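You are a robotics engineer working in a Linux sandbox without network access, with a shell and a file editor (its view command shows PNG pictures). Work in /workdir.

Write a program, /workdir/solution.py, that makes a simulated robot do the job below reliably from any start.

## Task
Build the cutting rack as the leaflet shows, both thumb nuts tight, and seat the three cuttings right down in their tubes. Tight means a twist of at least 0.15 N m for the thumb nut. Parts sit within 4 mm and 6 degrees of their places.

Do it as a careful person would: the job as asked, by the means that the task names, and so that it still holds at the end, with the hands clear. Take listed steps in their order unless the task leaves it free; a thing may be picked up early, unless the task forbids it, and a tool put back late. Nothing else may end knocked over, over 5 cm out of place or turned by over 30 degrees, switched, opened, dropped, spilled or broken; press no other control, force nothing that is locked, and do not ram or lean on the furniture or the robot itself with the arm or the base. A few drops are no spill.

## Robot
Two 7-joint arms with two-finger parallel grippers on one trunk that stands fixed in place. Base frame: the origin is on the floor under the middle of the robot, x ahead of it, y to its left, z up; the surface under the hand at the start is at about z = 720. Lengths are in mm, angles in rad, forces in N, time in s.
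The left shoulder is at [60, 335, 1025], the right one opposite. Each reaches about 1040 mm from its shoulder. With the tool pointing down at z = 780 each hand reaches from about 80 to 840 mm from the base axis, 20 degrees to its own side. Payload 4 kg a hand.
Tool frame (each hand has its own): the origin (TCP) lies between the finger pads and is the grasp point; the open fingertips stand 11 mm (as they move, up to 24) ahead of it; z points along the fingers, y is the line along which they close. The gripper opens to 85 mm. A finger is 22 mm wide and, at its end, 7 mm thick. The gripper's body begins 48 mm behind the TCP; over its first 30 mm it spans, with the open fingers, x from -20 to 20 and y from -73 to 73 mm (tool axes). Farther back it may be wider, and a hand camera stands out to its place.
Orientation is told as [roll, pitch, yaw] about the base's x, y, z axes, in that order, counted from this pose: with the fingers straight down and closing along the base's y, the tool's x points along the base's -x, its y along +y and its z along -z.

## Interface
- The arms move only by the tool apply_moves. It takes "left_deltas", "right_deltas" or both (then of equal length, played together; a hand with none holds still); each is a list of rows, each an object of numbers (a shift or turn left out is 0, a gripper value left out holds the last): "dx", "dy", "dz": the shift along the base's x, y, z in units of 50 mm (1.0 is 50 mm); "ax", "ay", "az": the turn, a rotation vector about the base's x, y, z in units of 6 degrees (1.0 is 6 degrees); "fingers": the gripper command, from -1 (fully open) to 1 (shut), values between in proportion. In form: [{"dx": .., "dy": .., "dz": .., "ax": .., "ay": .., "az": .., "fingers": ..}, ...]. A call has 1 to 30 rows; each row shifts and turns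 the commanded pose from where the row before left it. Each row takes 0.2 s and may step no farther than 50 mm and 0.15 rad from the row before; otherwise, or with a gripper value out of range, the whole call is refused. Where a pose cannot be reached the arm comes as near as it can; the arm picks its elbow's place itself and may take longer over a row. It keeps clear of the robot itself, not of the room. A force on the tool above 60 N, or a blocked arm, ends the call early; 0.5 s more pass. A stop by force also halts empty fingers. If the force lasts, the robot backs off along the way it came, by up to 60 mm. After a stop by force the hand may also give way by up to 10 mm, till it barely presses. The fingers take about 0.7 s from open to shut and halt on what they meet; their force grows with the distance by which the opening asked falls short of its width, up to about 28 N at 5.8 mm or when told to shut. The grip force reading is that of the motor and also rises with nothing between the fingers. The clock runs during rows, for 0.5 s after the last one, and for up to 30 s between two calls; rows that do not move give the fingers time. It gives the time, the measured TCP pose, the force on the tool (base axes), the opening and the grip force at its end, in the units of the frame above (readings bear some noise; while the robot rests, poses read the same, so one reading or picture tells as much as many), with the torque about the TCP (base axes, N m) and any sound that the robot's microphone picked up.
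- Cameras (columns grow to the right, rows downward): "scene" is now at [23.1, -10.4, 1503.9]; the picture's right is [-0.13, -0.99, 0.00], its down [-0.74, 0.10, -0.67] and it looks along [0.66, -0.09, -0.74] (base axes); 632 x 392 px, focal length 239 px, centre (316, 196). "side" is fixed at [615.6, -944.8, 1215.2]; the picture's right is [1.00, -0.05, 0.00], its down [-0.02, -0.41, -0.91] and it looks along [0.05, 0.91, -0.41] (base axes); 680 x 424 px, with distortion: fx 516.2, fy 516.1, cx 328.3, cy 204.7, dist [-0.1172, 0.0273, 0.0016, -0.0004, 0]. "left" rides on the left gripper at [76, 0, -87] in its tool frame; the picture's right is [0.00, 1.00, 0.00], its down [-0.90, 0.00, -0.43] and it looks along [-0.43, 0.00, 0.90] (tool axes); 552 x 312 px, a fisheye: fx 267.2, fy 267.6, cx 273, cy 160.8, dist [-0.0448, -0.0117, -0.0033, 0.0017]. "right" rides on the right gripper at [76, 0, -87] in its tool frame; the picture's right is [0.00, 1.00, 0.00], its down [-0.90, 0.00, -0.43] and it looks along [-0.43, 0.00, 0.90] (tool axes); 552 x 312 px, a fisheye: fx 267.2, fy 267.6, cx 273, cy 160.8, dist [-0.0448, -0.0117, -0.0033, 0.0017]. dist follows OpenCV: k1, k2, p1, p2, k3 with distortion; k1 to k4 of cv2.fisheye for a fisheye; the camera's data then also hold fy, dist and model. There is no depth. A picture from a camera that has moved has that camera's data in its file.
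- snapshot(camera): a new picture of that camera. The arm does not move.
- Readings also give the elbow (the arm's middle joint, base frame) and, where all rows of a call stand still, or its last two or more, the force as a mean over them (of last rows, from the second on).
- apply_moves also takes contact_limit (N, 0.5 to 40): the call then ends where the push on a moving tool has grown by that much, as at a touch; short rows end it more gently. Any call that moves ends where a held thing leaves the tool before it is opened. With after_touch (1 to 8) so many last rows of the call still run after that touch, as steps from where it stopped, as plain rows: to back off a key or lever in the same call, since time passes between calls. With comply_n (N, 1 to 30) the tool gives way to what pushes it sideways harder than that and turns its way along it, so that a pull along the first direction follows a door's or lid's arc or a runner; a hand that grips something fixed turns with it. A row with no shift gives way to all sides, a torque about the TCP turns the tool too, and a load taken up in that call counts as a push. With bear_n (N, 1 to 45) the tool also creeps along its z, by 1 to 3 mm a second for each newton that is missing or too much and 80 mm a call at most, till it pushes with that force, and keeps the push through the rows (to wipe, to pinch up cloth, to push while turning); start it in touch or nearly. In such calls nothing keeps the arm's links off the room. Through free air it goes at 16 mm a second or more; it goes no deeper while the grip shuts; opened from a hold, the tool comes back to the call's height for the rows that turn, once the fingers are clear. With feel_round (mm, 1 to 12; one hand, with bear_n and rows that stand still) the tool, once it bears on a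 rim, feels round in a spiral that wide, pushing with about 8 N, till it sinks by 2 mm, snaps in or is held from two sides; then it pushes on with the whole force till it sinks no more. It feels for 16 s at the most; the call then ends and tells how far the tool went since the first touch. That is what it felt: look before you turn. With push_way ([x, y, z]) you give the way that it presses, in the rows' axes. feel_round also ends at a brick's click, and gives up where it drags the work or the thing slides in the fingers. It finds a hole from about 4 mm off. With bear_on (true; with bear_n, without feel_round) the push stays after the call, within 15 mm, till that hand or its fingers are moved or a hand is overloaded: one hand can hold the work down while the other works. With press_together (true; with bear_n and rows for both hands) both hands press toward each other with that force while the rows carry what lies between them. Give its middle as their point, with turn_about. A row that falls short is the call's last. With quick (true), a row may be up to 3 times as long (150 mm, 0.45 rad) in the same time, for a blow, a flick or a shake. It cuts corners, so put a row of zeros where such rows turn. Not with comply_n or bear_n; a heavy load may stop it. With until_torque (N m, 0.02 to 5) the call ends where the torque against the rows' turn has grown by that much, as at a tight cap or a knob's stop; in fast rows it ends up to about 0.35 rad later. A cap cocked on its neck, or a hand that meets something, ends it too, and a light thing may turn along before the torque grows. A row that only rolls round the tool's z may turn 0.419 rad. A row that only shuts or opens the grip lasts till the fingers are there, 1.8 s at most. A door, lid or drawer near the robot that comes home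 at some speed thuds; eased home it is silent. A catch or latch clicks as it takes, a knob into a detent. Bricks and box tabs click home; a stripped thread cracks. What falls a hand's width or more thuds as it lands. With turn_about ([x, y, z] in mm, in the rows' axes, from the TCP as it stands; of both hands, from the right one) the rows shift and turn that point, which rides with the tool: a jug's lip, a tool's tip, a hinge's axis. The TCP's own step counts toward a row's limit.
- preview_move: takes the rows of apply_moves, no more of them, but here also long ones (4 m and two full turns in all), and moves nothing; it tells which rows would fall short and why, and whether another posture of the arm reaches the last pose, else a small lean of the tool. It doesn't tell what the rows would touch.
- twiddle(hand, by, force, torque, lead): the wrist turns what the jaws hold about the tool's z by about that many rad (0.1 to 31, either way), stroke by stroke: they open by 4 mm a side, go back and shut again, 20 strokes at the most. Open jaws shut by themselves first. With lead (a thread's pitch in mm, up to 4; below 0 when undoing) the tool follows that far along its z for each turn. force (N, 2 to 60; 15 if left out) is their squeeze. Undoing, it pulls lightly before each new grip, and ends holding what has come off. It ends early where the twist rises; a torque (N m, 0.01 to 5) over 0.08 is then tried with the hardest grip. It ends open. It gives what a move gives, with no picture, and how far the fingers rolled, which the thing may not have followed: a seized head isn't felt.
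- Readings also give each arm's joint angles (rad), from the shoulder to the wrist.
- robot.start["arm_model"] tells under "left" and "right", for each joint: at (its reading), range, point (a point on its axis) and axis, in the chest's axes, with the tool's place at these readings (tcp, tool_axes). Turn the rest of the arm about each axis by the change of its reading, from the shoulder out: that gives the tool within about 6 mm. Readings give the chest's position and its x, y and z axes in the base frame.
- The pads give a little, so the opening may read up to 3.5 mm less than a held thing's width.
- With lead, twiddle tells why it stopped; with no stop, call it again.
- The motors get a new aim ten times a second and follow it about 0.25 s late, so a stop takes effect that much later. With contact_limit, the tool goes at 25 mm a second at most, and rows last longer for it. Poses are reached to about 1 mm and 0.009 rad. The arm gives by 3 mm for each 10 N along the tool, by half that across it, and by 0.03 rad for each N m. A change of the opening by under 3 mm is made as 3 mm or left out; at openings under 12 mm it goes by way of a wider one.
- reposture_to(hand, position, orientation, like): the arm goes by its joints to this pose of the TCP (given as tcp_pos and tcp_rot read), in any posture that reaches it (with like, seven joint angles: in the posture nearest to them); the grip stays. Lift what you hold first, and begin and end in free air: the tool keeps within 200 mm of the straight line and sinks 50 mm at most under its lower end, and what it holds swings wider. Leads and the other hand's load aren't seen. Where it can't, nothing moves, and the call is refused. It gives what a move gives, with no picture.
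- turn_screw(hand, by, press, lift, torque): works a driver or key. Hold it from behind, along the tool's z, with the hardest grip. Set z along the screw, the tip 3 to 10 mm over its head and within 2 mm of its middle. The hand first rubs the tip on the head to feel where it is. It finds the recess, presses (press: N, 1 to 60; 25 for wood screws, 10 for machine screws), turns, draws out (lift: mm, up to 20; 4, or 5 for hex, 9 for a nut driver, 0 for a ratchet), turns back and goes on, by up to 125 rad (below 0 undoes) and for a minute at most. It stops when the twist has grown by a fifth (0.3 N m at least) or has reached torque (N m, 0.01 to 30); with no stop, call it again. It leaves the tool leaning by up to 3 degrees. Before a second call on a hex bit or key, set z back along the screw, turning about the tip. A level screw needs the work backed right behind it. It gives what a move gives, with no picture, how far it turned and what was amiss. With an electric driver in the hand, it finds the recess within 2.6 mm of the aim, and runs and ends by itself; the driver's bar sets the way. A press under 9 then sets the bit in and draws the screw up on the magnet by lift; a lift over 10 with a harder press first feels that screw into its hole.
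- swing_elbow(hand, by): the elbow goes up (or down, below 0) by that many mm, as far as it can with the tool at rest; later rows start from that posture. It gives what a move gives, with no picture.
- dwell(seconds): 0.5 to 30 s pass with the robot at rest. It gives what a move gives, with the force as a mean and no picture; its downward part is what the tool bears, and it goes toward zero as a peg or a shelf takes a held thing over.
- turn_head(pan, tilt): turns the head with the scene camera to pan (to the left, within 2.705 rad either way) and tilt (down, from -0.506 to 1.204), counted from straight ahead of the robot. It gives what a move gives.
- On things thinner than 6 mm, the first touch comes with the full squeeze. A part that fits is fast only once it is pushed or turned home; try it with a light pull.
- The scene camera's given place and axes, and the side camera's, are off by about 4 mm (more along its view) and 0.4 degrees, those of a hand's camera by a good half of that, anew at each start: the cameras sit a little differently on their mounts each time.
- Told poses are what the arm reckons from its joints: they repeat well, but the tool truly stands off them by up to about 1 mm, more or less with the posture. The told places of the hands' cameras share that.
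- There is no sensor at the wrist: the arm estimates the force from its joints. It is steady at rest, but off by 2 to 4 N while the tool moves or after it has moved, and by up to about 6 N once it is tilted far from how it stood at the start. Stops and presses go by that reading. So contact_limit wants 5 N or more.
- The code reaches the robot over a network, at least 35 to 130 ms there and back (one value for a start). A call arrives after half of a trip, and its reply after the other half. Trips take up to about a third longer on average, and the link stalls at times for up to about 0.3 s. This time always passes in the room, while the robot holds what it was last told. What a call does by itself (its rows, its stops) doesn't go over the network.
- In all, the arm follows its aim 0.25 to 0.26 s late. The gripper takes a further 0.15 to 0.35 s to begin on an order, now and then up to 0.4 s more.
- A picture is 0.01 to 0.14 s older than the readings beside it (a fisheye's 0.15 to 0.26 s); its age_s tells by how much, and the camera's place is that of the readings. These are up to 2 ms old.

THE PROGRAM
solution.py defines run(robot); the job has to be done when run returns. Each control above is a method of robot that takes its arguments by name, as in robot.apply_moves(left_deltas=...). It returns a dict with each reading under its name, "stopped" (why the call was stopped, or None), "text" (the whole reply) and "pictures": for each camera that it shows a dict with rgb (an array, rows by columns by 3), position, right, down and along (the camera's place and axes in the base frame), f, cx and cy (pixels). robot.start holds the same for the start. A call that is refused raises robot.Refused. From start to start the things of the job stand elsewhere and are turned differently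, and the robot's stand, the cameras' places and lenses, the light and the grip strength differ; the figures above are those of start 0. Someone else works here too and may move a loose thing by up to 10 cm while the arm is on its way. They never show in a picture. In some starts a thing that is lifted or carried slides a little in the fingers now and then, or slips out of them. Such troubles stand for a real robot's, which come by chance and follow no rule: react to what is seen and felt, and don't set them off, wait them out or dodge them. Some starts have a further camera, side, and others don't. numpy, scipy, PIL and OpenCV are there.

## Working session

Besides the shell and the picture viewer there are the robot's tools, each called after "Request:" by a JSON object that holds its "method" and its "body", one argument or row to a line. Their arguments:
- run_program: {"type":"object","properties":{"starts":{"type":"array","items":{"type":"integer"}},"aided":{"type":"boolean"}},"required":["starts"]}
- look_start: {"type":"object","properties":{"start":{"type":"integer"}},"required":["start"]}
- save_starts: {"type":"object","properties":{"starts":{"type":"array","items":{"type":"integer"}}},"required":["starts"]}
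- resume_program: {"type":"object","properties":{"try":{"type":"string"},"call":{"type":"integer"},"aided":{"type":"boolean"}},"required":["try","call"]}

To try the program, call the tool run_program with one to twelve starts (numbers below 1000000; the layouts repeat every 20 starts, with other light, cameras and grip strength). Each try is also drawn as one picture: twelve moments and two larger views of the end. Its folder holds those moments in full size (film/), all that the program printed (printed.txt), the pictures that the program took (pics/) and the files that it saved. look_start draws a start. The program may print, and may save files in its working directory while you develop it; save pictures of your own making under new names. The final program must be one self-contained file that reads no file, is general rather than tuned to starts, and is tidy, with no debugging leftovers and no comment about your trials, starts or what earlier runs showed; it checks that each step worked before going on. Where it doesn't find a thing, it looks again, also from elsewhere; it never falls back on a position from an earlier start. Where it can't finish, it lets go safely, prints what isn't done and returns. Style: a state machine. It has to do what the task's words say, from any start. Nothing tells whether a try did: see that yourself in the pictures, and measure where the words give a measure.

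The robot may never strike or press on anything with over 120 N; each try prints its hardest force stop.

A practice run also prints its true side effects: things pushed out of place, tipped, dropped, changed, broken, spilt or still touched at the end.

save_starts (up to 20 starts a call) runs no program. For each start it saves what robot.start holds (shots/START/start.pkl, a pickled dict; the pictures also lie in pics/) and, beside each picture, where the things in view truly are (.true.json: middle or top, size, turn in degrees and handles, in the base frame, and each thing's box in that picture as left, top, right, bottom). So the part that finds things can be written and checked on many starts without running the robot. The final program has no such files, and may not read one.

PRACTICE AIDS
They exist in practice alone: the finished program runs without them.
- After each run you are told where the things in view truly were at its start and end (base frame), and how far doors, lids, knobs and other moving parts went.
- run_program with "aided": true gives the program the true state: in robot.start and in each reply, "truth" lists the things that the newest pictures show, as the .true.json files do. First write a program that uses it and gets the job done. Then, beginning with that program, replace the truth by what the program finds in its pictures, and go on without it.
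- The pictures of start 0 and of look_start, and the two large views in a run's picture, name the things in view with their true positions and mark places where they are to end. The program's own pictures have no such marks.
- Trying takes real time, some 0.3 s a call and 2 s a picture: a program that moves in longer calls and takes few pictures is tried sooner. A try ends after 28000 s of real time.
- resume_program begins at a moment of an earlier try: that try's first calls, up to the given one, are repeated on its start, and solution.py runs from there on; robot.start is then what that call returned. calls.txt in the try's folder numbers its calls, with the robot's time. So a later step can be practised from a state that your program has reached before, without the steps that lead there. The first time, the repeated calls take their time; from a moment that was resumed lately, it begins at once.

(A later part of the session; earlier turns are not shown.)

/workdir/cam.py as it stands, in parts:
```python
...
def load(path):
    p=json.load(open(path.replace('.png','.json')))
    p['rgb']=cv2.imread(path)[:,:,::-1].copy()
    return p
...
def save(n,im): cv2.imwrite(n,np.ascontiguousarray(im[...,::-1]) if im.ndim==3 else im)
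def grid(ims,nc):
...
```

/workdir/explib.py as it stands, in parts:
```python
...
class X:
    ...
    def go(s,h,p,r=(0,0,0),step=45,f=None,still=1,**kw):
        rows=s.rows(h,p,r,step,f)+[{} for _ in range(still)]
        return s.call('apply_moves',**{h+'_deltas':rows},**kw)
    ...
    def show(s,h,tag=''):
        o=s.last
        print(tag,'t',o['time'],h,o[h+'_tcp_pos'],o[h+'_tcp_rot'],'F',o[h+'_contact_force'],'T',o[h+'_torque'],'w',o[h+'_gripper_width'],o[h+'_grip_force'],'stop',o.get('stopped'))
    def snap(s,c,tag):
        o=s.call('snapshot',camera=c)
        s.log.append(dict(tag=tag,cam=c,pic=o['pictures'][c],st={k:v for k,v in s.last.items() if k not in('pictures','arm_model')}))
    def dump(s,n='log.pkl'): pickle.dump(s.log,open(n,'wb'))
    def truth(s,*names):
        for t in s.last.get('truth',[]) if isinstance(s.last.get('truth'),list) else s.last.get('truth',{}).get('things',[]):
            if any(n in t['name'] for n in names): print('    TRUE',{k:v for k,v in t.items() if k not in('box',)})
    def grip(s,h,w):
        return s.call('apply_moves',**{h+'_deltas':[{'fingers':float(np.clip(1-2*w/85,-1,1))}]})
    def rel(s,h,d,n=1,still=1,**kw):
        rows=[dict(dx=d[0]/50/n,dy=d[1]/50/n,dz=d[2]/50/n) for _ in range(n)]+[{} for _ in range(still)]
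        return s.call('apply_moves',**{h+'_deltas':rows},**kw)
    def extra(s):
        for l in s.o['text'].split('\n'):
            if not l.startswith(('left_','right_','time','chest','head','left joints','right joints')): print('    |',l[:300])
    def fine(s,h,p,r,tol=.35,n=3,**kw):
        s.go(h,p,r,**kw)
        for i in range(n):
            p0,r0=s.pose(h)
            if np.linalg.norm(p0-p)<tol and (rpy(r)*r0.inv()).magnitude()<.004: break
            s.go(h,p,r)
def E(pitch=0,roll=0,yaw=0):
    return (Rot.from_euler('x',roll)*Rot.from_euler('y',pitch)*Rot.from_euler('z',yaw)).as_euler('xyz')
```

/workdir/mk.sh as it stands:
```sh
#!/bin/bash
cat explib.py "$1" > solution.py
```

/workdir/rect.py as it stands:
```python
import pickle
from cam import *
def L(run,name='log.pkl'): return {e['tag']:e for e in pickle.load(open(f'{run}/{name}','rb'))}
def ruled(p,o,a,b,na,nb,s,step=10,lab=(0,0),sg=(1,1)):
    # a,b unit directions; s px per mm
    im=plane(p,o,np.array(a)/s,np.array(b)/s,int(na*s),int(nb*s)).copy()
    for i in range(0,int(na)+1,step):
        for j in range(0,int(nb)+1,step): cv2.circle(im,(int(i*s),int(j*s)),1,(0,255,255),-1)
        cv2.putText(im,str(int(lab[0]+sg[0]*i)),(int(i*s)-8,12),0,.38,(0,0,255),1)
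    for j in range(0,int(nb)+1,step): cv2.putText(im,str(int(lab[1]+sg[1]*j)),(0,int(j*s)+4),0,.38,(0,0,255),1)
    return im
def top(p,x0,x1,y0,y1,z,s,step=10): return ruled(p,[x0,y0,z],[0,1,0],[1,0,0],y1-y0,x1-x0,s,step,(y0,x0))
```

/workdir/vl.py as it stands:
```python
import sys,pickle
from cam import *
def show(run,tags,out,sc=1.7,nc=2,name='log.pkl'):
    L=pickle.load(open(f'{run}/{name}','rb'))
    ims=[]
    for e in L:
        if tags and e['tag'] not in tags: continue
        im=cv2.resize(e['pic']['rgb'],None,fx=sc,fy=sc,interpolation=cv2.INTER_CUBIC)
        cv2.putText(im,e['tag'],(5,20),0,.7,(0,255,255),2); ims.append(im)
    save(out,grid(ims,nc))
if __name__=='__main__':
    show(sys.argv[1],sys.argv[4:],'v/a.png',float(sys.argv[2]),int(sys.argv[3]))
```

View /workdir/v/a.png

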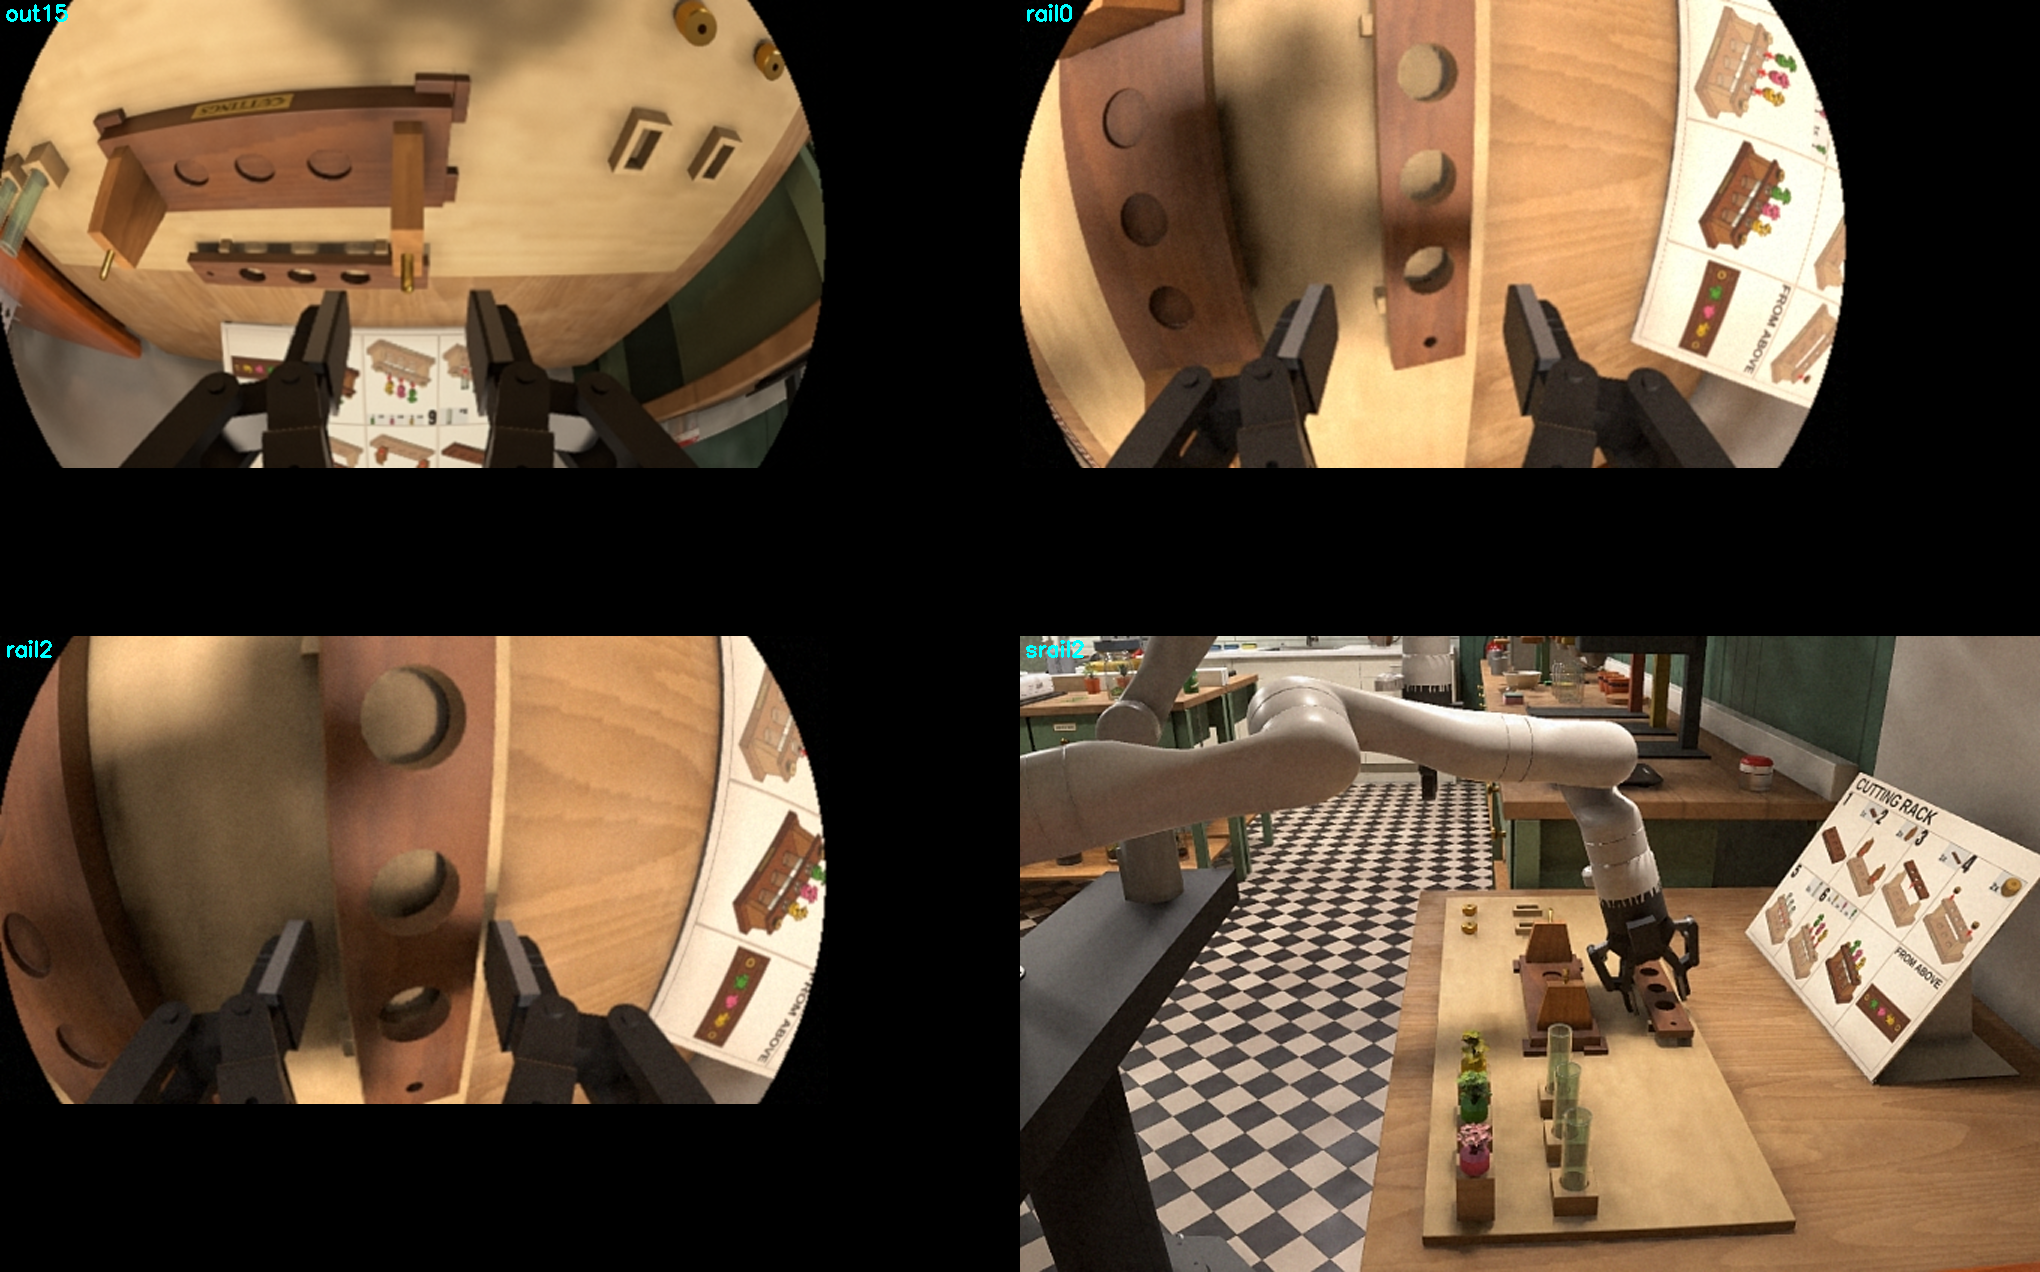

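```bash
cd /workdir; cat > e4.py <<'EOF'
def run(robot):
    x=X(robot); h='right'
    r=E(-.31,0,-1.5708)
    x.rel(h,[0,0,2],1,1); x.show(h)
    x.grip(h,0); x.show(h,'grip'); x.truth('rail'); x.snap(h,'g0')
    x.rel(h,[0,0,30],3); x.show(h,'lift'); x.snap(h,'g1'); x.truth('rail')
    x.go(h,[800,-100,865],r)
    x.fine(h,[711.3,-100.5,860],r); x.show(h); x.snap(h,'g2'); x.truth('rail','upright'); x.snap('side','sg2')
    x.go('left',[650,120,850],E(-.5,-.5,0)); x.show('left'); x.snap('left','lg2')
    x.go('left',[550,250,950])
    x.rel(h,[0,0,-40],20,0,contact_limit=8); x.show(h,'touch'); x.extra(); x.snap(h,'g3'); x.truth('rail','upright')
    x.dump()
EOF
./mk.sh e4.py
```

```text
(no output)
```

Request:
{"method": "resume_program", "body": {
  "try": "runs/005_start0",
  "call": 77,
  "aided": true
}}

```text
start 0: the program ran to its end; ended at 119 s after 17 calls; force stops 0; side effects: cuttings rail is still touched; picture: runs/006_start0/film.png
truly, at the start (base frame, mm): rack upright middle [703.0, 235.0, 777.0], turned -90.0 degrees; rack upright middle [703.0, 160.0, 777.0], turned -90.0 degrees; tube rail middle [848.0, -75.0, 749.0], turned -90.0 degrees; rooting tube middle [698.0, -290.0, 778.0], turned -90.0 degrees; rooting tube middle [698.0, -359.0, 778.0], turned -90.0 degrees; rooting tube middle [698.0, -428.0, 778.0], turned -90.0 degrees; ivy cutting middle [612.0, -363.0, 779.0], turned -90.0 degrees; nerve plant cutting middle [613.0, -432.0, 775.0], turned -90.0 degrees; peperomia cutting middle [615.0, -296.0, 780.0], turned -90.0 degrees; thumb nut middle [608.0, 235.0, 739.0], turned -90.0 degrees; thumb nut middle [608.0, 160.0, 739.0], turned -90.0 degrees; cutting rack base middle [718.0, -75.0, 742.0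], turned -90.0 degrees; cutting rack board middle [728.0, -75.0, 749.0], turned -90.0 degrees
truly, at the end (base frame, mm): rack upright middle [718.0, 14.0, 784.0], turned -90.0 degrees; rack upright middle [718.0, -166.0, 783.0], turned -90.0 degrees; tube rail middle [717.0, -76.0, 825.0], turned -91.0 degrees; rooting tube middle [698.0, -290.0, 778.0], turned -90.0 degrees; rooting tube middle [698.0, -359.0, 778.0], turned -90.0 degrees; rooting tube middle [698.0, -428.0, 778.0], turned -90.0 degrees; ivy cutting middle [612.0, -363.0, 779.0], turned -90.0 degrees; nerve plant cutting middle [613.0, -432.0, 775.0], turned -90.0 degrees; peperomia cutting middle [615.0, -296.0, 780.0], turned -90.0 degrees; thumb nut middle [608.0, 235.0, 739.0], turned -90.0 degrees; thumb nut middle [608.0, 160.0, 739.0], turned -90.0 degrees; cutting rack base middle [718.0, -76.0, 742.0], turned -90.0 degrees; cutting rack board middle [728.0, -75.0, 749.0], turned -90.0 degrees; cutting rack leaflet middle [1149.0, -45.0, 853.0], turned -89.0 degrees
 t 101.9 right [841.2, -99.5, 763.2] [0.312, -0.005, -1.576] F [1.7, -0.5, -0.9] T [-0.01, 0.17, 0.09] w 55.2 0.1 stop None
grip t 103.8 right [841.5, -99.6, 764.0] [0.309, -0.005, -1.576] F [-0.1, -0.9, 0.8] T [0.12, -0.03, -0.07] w 42.8 28.1 stop None
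    TRUE {'name': 'tube rail', 'centre': [847.0, -75.0, 749.0], 'size': [212.0, 42.0, 10.0], 'yaw': -91.0, 'tilt': 0, 'foot_top_z': [744.0, 754.0]}
lift t 105.4 right [840.9, -99.5, 792.0] [0.307, -0.005, -1.576] F [1.5, -0.6, -1.2] T [0.21, 0.13, -0.23] w 42.8 28.0 stop None
    TRUE {'name': 'tube rail', 'centre': [846.0, -75.0, 777.0], 'size': [212.0, 42.0, 10.0], 'yaw': -91.0, 'tilt': 0, 'foot_top_z': [772.0, 782.0]}
 t 111.6 right [710.9, -101.1, 859.7] [0.312, 0.003, -1.569] F [0.0, -0.2, -0.1] T [0.14, -0.05, -0.1] w 42.8 27.4 stop None
    TRUE {'name': 'rack upright', 'centre': [717.0, 14.0, 783.0], 'size': [14.0, 64.0, 91.0], 'yaw': -90.0, 'tilt': 0, 'foot_top_z': [738.0, 829.0]}
    TRUE {'name': 'rack upright', 'centre': [718.0, -166.0, 783.0], 'size': [14.0, 64.0, 91.0], 'yaw': -90.0, 'tilt': 0, 'foot_top_z': [738.0, 829.0]}
    TRUE {'name': 'tube rail', 'centre': [716.0, -77.0, 845.0], 'size': [212.0, 42.0, 10.0], 'yaw': -90.0, 'tilt': 0, 'foot_top_z': [839.0, 851.0]}
 t 114.0 left [650.7, 119.7, 850.1] [-0.555, -0.431, 0.258] F [0.3, 0.5, 0.2] T [0.12, 0.11, -0.38] w 40.0 0.1 stop None
touch t 119.3 right [711.8, -100.4, 842.8] [0.311, -0.001, -1.566] F [0.7, 0.1, 0.7] T [-0.09, 0.07, -0.2] w 42.8 27.7 stop stopped in row 12 (right hand): the force on the tool changed by as much as was asked; the commanded pose now lies on the row's line, as far along as the tool got
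    | stopped in row 12 (right hand): the force on the tool changed by as much as was asked; the commanded pose now lies on the row's line, as far along as the tool got
    TRUE {'name': 'rack upright', 'centre': [718.0, 14.0, 784.0], 'size': [14.0, 64.0, 91.0], 'yaw': -90.0, 'tilt': 0, 'foot_top_z': [738.0, 829.0]}
    TRUE {'name': 'rack upright', 'centre': [718.0, -166.0, 783.0], 'size': [14.0, 64.0, 91.0], 'yaw': -90.0, 'tilt': 0, 'foot_top_z': [738.0, 829.0]}
    TRUE {'name': 'tube rail', 'centre': [717.0, -76.0, 825.0], 'size': [212.0, 42.0, 10.0], 'yaw': -91.0, 'tilt': 6, 'foot_top_z': [809.0, 841.0]}
```

```bash
cd /workdir; R=$(ls -d runs/006*); cat $R/printed.txt | cut -c1-200; tail -3 $R/calls.txt;  python3 vl.py $R 1.5 2 g1 g2 lg2 g3
```

```text
 t 101.9 right [841.2, -99.5, 763.2] [0.312, -0.005, -1.576] F [1.7, -0.5, -0.9] T [-0.01, 0.17, 0.09] w 55.2 0.1 stop None
grip t 103.8 right [841.5, -99.6, 764.0] [0.309, -0.005, -1.576] F [-0.1, -0.9, 0.8] T [0.12, -0.03, -0.07] w 42.8 28.1 stop None
    TRUE {'name': 'tube rail', 'centre': [847.0, -75.0, 749.0], 'size': [212.0, 42.0, 10.0], 'yaw': -91.0, 'tilt': 0, 'foot_top_z': [744.0, 754.0]}
lift t 105.4 right [840.9, -99.5, 792.0] [0.307, -0.005, -1.576] F [1.5, -0.6, -1.2] T [0.21, 0.13, -0.23] w 42.8 28.0 stop None
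    TRUE {'name': 'tube rail', 'centre': [846.0, -75.0, 777.0], 'size': [212.0, 42.0, 10.0], 'yaw': -91.0, 'tilt': 0, 'foot_top_z': [772.0, 782.0]}
 t 111.6 right [710.9, -101.1, 859.7] [0.312, 0.003, -1.569] F [0.0, -0.2, -0.1] T [0.14, -0.05, -0.1] w 42.8 27.4 stop None
    TRUE {'name': 'rack upright', 'centre': [717.0, 14.0, 783.0], 'size': [14.0, 64.0, 91.0], 'yaw': -90.0, 'tilt': 0, 'foot_top_z': [738.0, 829.0]}
    TRUE {'name': 'rack upright', 'centre': [718.0, -166.0, 783.0], 'size': [14.0, 64.0, 91.0], 'yaw': -90.0, 'tilt': 0, 'foot_top_z': [738.0, 829.0]}
    TRUE {'name': 'tube rail', 'centre': [716.0, -77.0, 845.0], 'size': [212.0, 42.0, 10.0], 'yaw': -90.0, 'tilt': 0, 'foot_top_z': [839.0, 851.0]}
 t 114.0 left [650.7, 119.7, 850.1] [-0.555, -0.431, 0.258] F [0.3, 0.5, 0.2] T [0.12, 0.11, -0.38] w 40.0 0.1 stop None
touch t 119.3 right [711.8, -100.4, 842.8] [0.311, -0.001, -1.566] F [0.7, 0.1, 0.7] T [-0.09, 0.07, -0.2] w 42.8 27.7 stop stopped in row 12 (right hand): the force on the tool changed by as much as 
    | stopped in row 12 (right hand): the force on the tool changed by as much as was asked; the commanded pose now lies on the row's line, as far along as the tool got
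    TRUE {'name': 'rack upright', 'centre': [718.0, 14.0, 784.0], 'size': [14.0, 64.0, 91.0], 'yaw': -90.0, 'tilt': 0, 'foot_top_z': [738.0, 829.0]}
    TRUE {'name': 'rack upright', 'centre': [718.0, -166.0, 783.0], 'size': [14.0, 64.0, 91.0], 'yaw': -90.0, 'tilt': 0, 'foot_top_z': [738.0, 829.0]}
    TRUE {'name': 'tube rail', 'centre': [717.0, -76.0, 825.0], 'size': [212.0, 42.0, 10.0], 'yaw': -91.0, 'tilt': 6, 'foot_top_z': [809.0, 841.0]}
92 116.2 s apply_moves
93 119.3 s apply_moves
94 119.4 s snapshot
```

View /workdir/v/a.png

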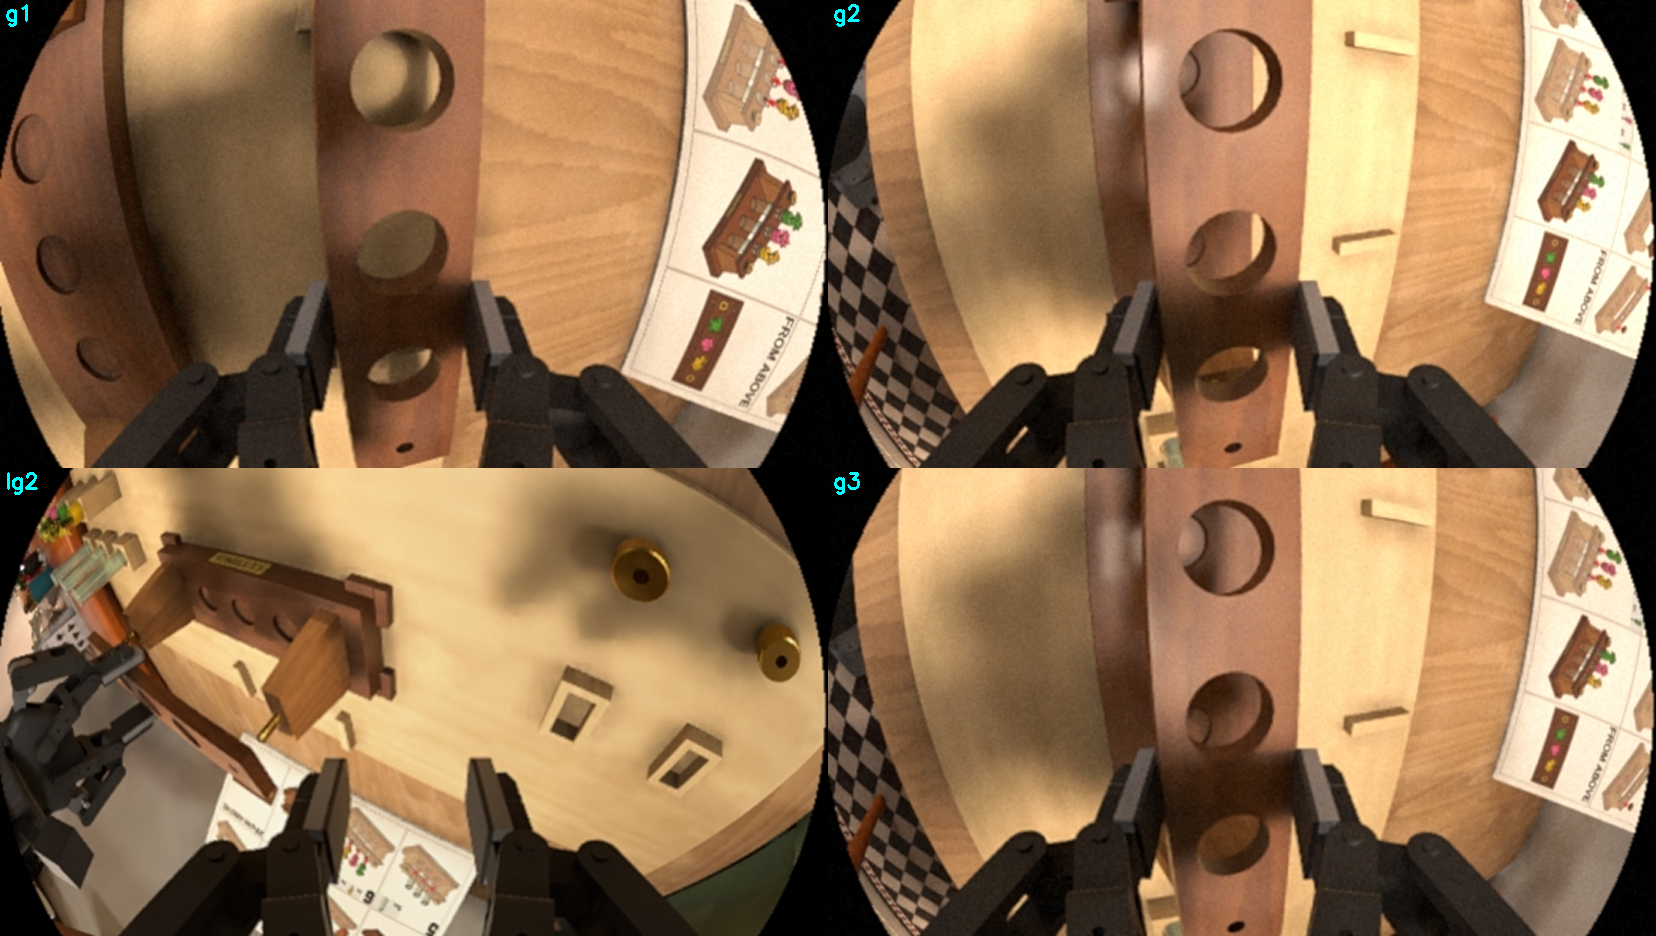

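```bash
cd /workdir; python3 -c "
from rect import *
D=L('runs/003_start0'); D6=L('runs/006_start0')
f=lambda p,x,y0,y1,z0,z1,s: ruled(p,[x,y0,z1],[0,1,0],[0,0,-1],y1-y0,z1-z0,s,10,(y0,z1),(1,-1))
save('v/a.png',grid([f(D['r4']['pic'],613,-460,-270,740,840,5),f(D['r5']['pic'],613,-460,-270,740,840,5),top(D['r3']['pic'],580,680,-460,-270,793,5),f(D['r4']['pic'],698,-460,-270,740,840,5),
 cv2.resize(D6['lg2']['pic']['rgb'][30:150,380:552],None,fx=4,fy=4,interpolation=cv2.INTER_CUBIC),cv2.resize(load('shots/2/pics/000_side.png')['rgb'][260:380,170:360],None,fx=4,fy=4,interpolation=cv2.INTER_CUBIC)],2))
"
```

```text
(no output)
```

View /workdir/v/a.png

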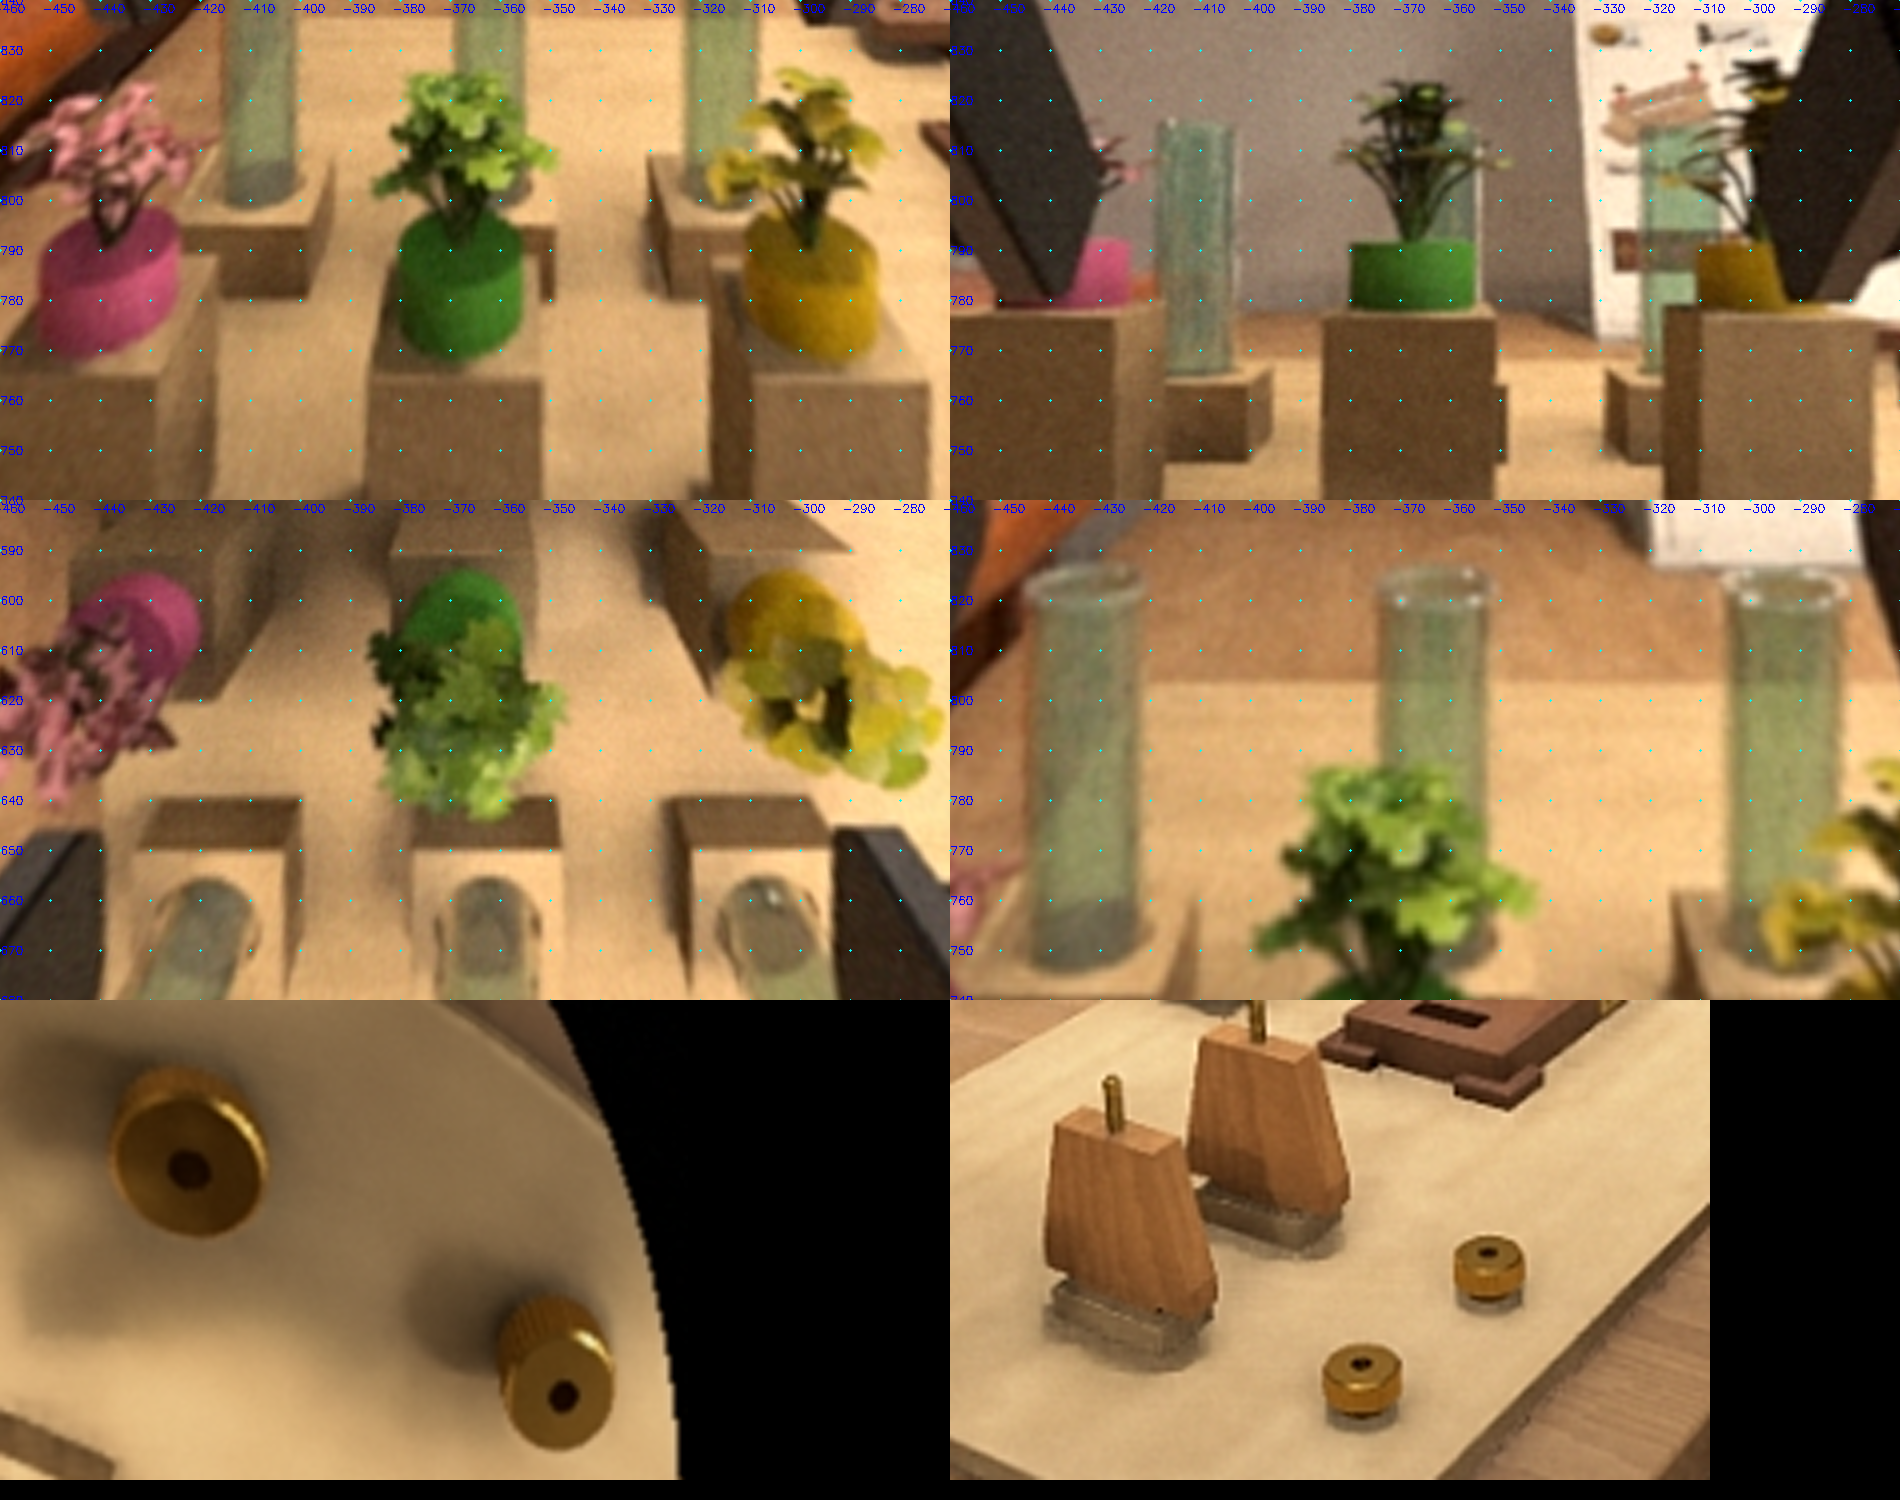

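```bash
cd /workdir; cat > e5.py <<'EOF'
def run(robot):
    x=X(robot); h='right'
    r=E(-.31,0,-1.5708)
    x.rel(h,[0,0,2],1,1); x.show(h)
    x.grip(h,0); x.show(h,'grip'); x.truth('rail')
    x.rel(h,[0,0,30],3)
    x.go(h,[800,-100,865],r)
    r=E(-.31,0,-1.5708+.012)
    x.fine(h,[712.9,-100.2,850],r); x.show(h); x.truth('rail','upright')
    x.rel(h,[0,0,-30],15,0,contact_limit=6); x.show(h,'touch'); x.extra(); x.truth('rail','upright')
    x.grip(h,54); x.rel(h,[0,0,50],2); x.truth('rail','upright'); x.snap(h,'railon')
    x.go(h,[650,-300,930],(0,0,0))
    h='left'
    r=E(-.036,-.018,0)
    x.go(h,[608,160,850],r)
    x.fine(h,[607,161,770],r); x.snap(h,'n0')
    x.go(h,[607,161,760],r); x.show(h)
    x.grip(h,0); x.show(h,'grip'); x.snap(h,'n1'); x.truth('nut')
    x.rel(h,[0,0,110],3); x.truth('nut')
    x.go(h,[700,60,865],r); x.snap(h,'n2')
    x.fine(h,[717,15,862],r); x.show(h); x.snap(h,'n3'); x.truth('nut','upright'); x.snap('side','sn3')
    x.rel(h,[0,0,-20],10,0,contact_limit=6); x.show(h,'touch'); x.extra(); x.truth('nut','upright'); x.snap(h,'n4')
    x.dump()
EOF
./mk.sh e5.py
```

```text
(no output)
```

Request:
{"method": "resume_program", "body": {
  "try": "runs/005_start0",
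  "call": 77,
  "aided": true
}}

```text
start 0: the program ran to its end; ended at 139 s after 33 calls; force stops 0; side effects: cuttings nut1 is still touched; picture: runs/007_start0/film.png
truly, at the start (base frame, mm): rack upright middle [703.0, 235.0, 777.0], turned -90.0 degrees; rack upright middle [703.0, 160.0, 777.0], turned -90.0 degrees; tube rail middle [848.0, -75.0, 749.0], turned -90.0 degrees; rooting tube middle [698.0, -290.0, 778.0], turned -90.0 degrees; rooting tube middle [698.0, -359.0, 778.0], turned -90.0 degrees; rooting tube middle [698.0, -428.0, 778.0], turned -90.0 degrees; ivy cutting middle [612.0, -363.0, 779.0], turned -90.0 degrees; nerve plant cutting middle [613.0, -432.0, 775.0], turned -90.0 degrees; peperomia cutting middle [615.0, -296.0, 780.0], turned -90.0 degrees; thumb nut middle [608.0, 235.0, 739.0], turned -90.0 degrees; thumb nut middle [608.0, 160.0, 739.0], turned -90.0 degrees; cutting rack base middle [718.0, -75.0, 742.0], turned -90.0 degrees; cutting rack board middle [728.0, -75.0, 749.0], turned -90.0 degrees
truly, at the end (base frame, mm): rack upright middle [717.0, 14.0, 784.0], turned -90.0 degrees; rack upright middle [718.0, -166.0, 783.0], turned -90.0 degrees; tube rail middle [717.0, -75.0, 815.0], turned -89.0 degrees; rooting tube middle [698.0, -290.0, 778.0], turned -90.0 degrees; rooting tube middle [698.0, -359.0, 778.0], turned -90.0 degrees; rooting tube middle [698.0, -428.0, 778.0], turned -90.0 degrees; ivy cutting middle [612.0, -363.0, 779.0], turned -90.0 degrees; nerve plant cutting middle [613.0, -432.0, 775.0], turned -90.0 degrees; peperomia cutting middle [615.0, -296.0, 780.0], turned -90.0 degrees; thumb nut middle [608.0, 235.0, 739.0], turned -90.0 degrees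; thumb nut middle [719.0, 13.0, 836.0], turned -90.0 degrees; cutting rack base middle [718.0, -76.0, 742.0], turned -90.0 degrees; cutting rack board middle [728.0, -75.0, 749.0], turned -90.0 degrees; cutting rack leaflet middle [1149.0, -45.0, 853.0], turned -89.0 degrees
 0.09] w 40.0 0.0 stop None
grip t 128.8 left [606.0, 161.4, 759.4] [-0.024, -0.032, 0.0] F [0.6, -1.4, -0.2] T [0.44, 0.14, 0.09] w 24.0 27.7 stop None
    TRUE {'name': 'thumb nut', 'centre': [608.0, 235.0, 739.0], 'size': [24.0, 24.0, 15.0], 'yaw': -90.0, 'tilt': 0, 'foot_top_z': [732.0, 747.0]}
    TRUE {'name': 'thumb nut', 'centre': [608.0, 160.0, 739.0], 'size': [24.0, 24.0, 15.0], 'yaw': -90.0, 'tilt': 0, 'foot_top_z': [732.0, 747.0]}
    TRUE {'name': 'thumb nut', 'centre': [608.0, 235.0, 739.0], 'size': [24.0, 24.0, 15.0], 'yaw': -90.0, 'tilt': 0, 'foot_top_z': [732.0, 747.0]}
    TRUE {'name': 'thumb nut', 'centre': [609.0, 160.0, 850.0], 'size': [24.0, 24.0, 15.0], 'yaw': -90.0, 'tilt': 0, 'foot_top_z': [843.0, 858.0]}
 t 136.7 left [716.8, 15.0, 862.4] [-0.016, -0.033, 0.002] F [0.3, 0.1, -1.6] T [0.15, 0.18, 0.01] w 24.0 27.7 stop None
    TRUE {'name': 'rack upright', 'centre': [717.0, 14.0, 783.0], 'size': [14.0, 64.0, 91.0], 'yaw': -90.0, 'tilt': 0, 'foot_top_z': [738.0, 829.0]}
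    TRUE {'name': 'rack upright', 'centre': [718.0, -166.0, 783.0], 'size': [14.0, 64.0, 91.0], 'yaw': -90.0, 'tilt': 0, 'foot_top_z': [738.0, 829.0]}
    TRUE {'name': 'thumb nut', 'centre': [608.0, 235.0, 739.0], 'size': [24.0, 24.0, 15.0], 'yaw': -90.0, 'tilt': 0, 'foot_top_z': [732.0, 747.0]}
    TRUE {'name': 'thumb nut', 'centre': [719.0, 13.0, 842.0], 'size': [24.0, 24.0, 15.0], 'yaw': -90.0, 'tilt': 0, 'foot_top_z': [835.0, 850.0]}
touch t 138.8 left [717.5, 14.9, 856.5] [-0.017, -0.035, -0.007] F [-0.2, -0.4, -1.0] T [0.17, 0.14, 0.16] w 24.0 27.6 stop stopped in row 6 (left hand): the force on the tool changed by as much as was asked; the commanded pose now lies on the row's line, as far along as the tool got
    | stopped in row 6 (left hand): the force on the tool changed by as much as was asked; the commanded pose now lies on the row's line, as far along as the tool got
    TRUE {'name': 'rack upright', 'centre': [717.0, 14.0, 784.0], 'size': [14.0, 64.0, 91.0], 'yaw': -90.0, 'tilt': 0, 'foot_top_z': [738.0, 829.0]}
    TRUE {'name': 'rack upright', 'centre': [718.0, -166.0, 783.0], 'size': [14.0, 64.0, 91.0], 'yaw': -90.0, 'tilt': 0, 'foot_top_z': [738.0, 829.0]}
    TRUE {'name': 'thumb nut', 'centre': [608.0, 235.0, 739.0], 'size': [24.0, 24.0, 15.0], 'yaw': -90.0, 'tilt': 0, 'foot_top_z': [732.0, 747.0]}
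    TRUE {'name': 'thumb nut', 'centre': [719.0, 13.0, 836.0], 'size': [24.0, 24.0, 15.0], 'yaw': -90.0, 'tilt': 0, 'foot_top_z': [829.0, 844.0]}
```

```bash
cd /workdir; R=$(ls -d runs/007*); cat $R/printed.txt | cut -c1-200; tail -3 $R/calls.txt;  python3 vl.py $R 1.5 2 railon n0 n1 n2 n3 n4
```

```text
 t 101.9 right [841.2, -99.5, 763.2] [0.312, -0.005, -1.576] F [1.7, -0.5, -0.9] T [-0.01, 0.17, 0.09] w 55.2 0.1 stop None
grip t 103.8 right [841.5, -99.6, 764.0] [0.309, -0.005, -1.576] F [-0.1, -0.9, 0.8] T [0.12, -0.03, -0.07] w 42.8 28.1 stop None
    TRUE {'name': 'tube rail', 'centre': [847.0, -75.0, 749.0], 'size': [212.0, 42.0, 10.0], 'yaw': -91.0, 'tilt': 0, 'foot_top_z': [744.0, 754.0]}
 t 111.1 right [713.3, -100.2, 849.0] [0.304, -0.011, -1.558] F [0.5, -0.8, -0.7] T [0.3, -0.15, 0.04] w 42.8 27.2 stop None
    TRUE {'name': 'rack upright', 'centre': [717.0, 14.0, 783.0], 'size': [14.0, 64.0, 91.0], 'yaw': -90.0, 'tilt': 0, 'foot_top_z': [738.0, 829.0]}
    TRUE {'name': 'rack upright', 'centre': [718.0, -166.0, 783.0], 'size': [14.0, 64.0, 91.0], 'yaw': -90.0, 'tilt': 0, 'foot_top_z': [738.0, 829.0]}
    TRUE {'name': 'tube rail', 'centre': [718.0, -76.0, 834.0], 'size': [212.0, 42.0, 10.0], 'yaw': -90.0, 'tilt': 1, 'foot_top_z': [828.0, 840.0]}
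touch t 114.5 right [714.0, -100.1, 830.1] [0.305, -0.007, -1.559] F [0.1, -0.8, 1.6] T [0.13, -0.05, -0.04] w 42.8 27.8 stop stopped in row 14 (right hand): the force on the tool changed by as much a
    | stopped in row 14 (right hand): the force on the tool changed by as much as was asked; the commanded pose now lies on the row's line, as far along as the tool got
    TRUE {'name': 'rack upright', 'centre': [717.0, 14.0, 783.0], 'size': [14.0, 64.0, 91.0], 'yaw': -90.0, 'tilt': 0, 'foot_top_z': [738.0, 829.0]}
    TRUE {'name': 'rack upright', 'centre': [718.0, -166.0, 783.0], 'size': [14.0, 64.0, 91.0], 'yaw': -90.0, 'tilt': 0, 'foot_top_z': [738.0, 829.0]}
    TRUE {'name': 'tube rail', 'centre': [718.0, -76.0, 815.0], 'size': [212.0, 42.0, 10.0], 'yaw': -90.0, 'tilt': 1, 'foot_top_z': [810.0, 820.0]}
    TRUE {'name': 'rack upright', 'centre': [717.0, 14.0, 783.0], 'size': [14.0, 64.0, 91.0], 'yaw': -90.0, 'tilt': 0, 'foot_top_z': [738.0, 829.0]}
    TRUE {'name': 'rack upright', 'centre': [718.0, -166.0, 783.0], 'size': [14.0, 64.0, 91.0], 'yaw': -90.0, 'tilt': 0, 'foot_top_z': [738.0, 829.0]}
    TRUE {'name': 'tube rail', 'centre': [717.0, -76.0, 815.0], 'size': [212.0, 42.0, 10.0], 'yaw': -89.0, 'tilt': 0, 'foot_top_z': [810.0, 820.0]}
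 t 127.6 left [606.0, 161.5, 759.5] [-0.024, -0.032, 0.002] F [0.3, -1.4, 0.2] T [0.47, 0.09, 0.09] w 40.0 0.0 stop None
grip t 128.8 left [606.0, 161.4, 759.4] [-0.024, -0.032, 0.0] F [0.6, -1.4, -0.2] T [0.44, 0.14, 0.09] w 24.0 27.7 stop None
    TRUE {'name': 'thumb nut', 'centre': [608.0, 235.0, 739.0], 'size': [24.0, 24.0, 15.0], 'yaw': -90.0, 'tilt': 0, 'foot_top_z': [732.0, 747.0]}
    TRUE {'name': 'thumb nut', 'centre': [608.0, 160.0, 739.0], 'size': [24.0, 24.0, 15.0], 'yaw': -90.0, 'tilt': 0, 'foot_top_z': [732.0, 747.0]}
    TRUE {'name': 'thumb nut', 'centre': [608.0, 235.0, 739.0], 'size': [24.0, 24.0, 15.0], 'yaw': -90.0, 'tilt': 0, 'foot_top_z': [732.0, 747.0]}
    TRUE {'name': 'thumb nut', 'centre': [609.0, 160.0, 850.0], 'size': [24.0, 24.0, 15.0], 'yaw': -90.0, 'tilt': 0, 'foot_top_z': [843.0, 858.0]}
 t 136.7 left [716.8, 15.0, 862.4] [-0.016, -0.033, 0.002] F [0.3, 0.1, -1.6] T [0.15, 0.18, 0.01] w 24.0 27.7 stop None
    TRUE {'name': 'rack upright', 'centre': [717.0, 14.0, 783.0], 'size': [14.0, 64.0, 91.0], 'yaw': -90.0, 'tilt': 0, 'foot_top_z': [738.0, 829.0]}
    TRUE {'name': 'rack upright', 'centre': [718.0, -166.0, 783.0], 'size': [14.0, 64.0, 91.0], 'yaw': -90.0, 'tilt': 0, 'foot_top_z': [738.0, 829.0]}
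    TRUE {'name': 'thumb nut', 'centre': [608.0, 235.0, 739.0], 'size': [24.0, 24.0, 15.0], 'yaw': -90.0, 'tilt': 0, 'foot_top_z': [732.0, 747.0]}
    TRUE {'name': 'thumb nut', 'centre': [719.0, 13.0, 842.0], 'size': [24.0, 24.0, 15.0], 'yaw': -90.0, 'tilt': 0, 'foot_top_z': [835.0, 850.0]}
touch t 138.8 left [717.5, 14.9, 856.5] [-0.017, -0.035, -0.007] F [-0.2, -0.4, -1.0] T [0.17, 0.14, 0.16] w 24.0 27.6 stop stopped in row 6 (left hand): the force on the tool changed by as much as wa
    | stopped in row 6 (left hand): the force on the tool changed by as much as was asked; the commanded pose now lies on the row's line, as far along as the tool got
    TRUE {'name': 'rack upright', 'centre': [717.0, 14.0, 784.0], 'size': [14.0, 64.0, 91.0], 'yaw': -90.0, 'tilt': 0, 'foot_top_z': [738.0, 829.0]}
    TRUE {'name': 'rack upright', 'centre': [718.0, -166.0, 783.0], 'size': [14.0, 64.0, 91.0], 'yaw': -90.0, 'tilt': 0, 'foot_top_z': [738.0, 829.0]}
    TRUE {'name': 'thumb nut', 'centre': [608.0, 235.0, 739.0], 'size': [24.0, 24.0, 15.0], 'yaw': -90.0, 'tilt': 0, 'foot_top_z': [732.0, 747.0]}
    TRUE {'name': 'thumb nut', 'centre': [719.0, 13.0, 836.0], 'size': [24.0, 24.0, 15.0], 'yaw': -90.0, 'tilt': 0, 'foot_top_z': [829.0, 844.0]}
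108 136.9 s snapshot
109 138.8 s apply_moves
110 138.9 s snapshot
```

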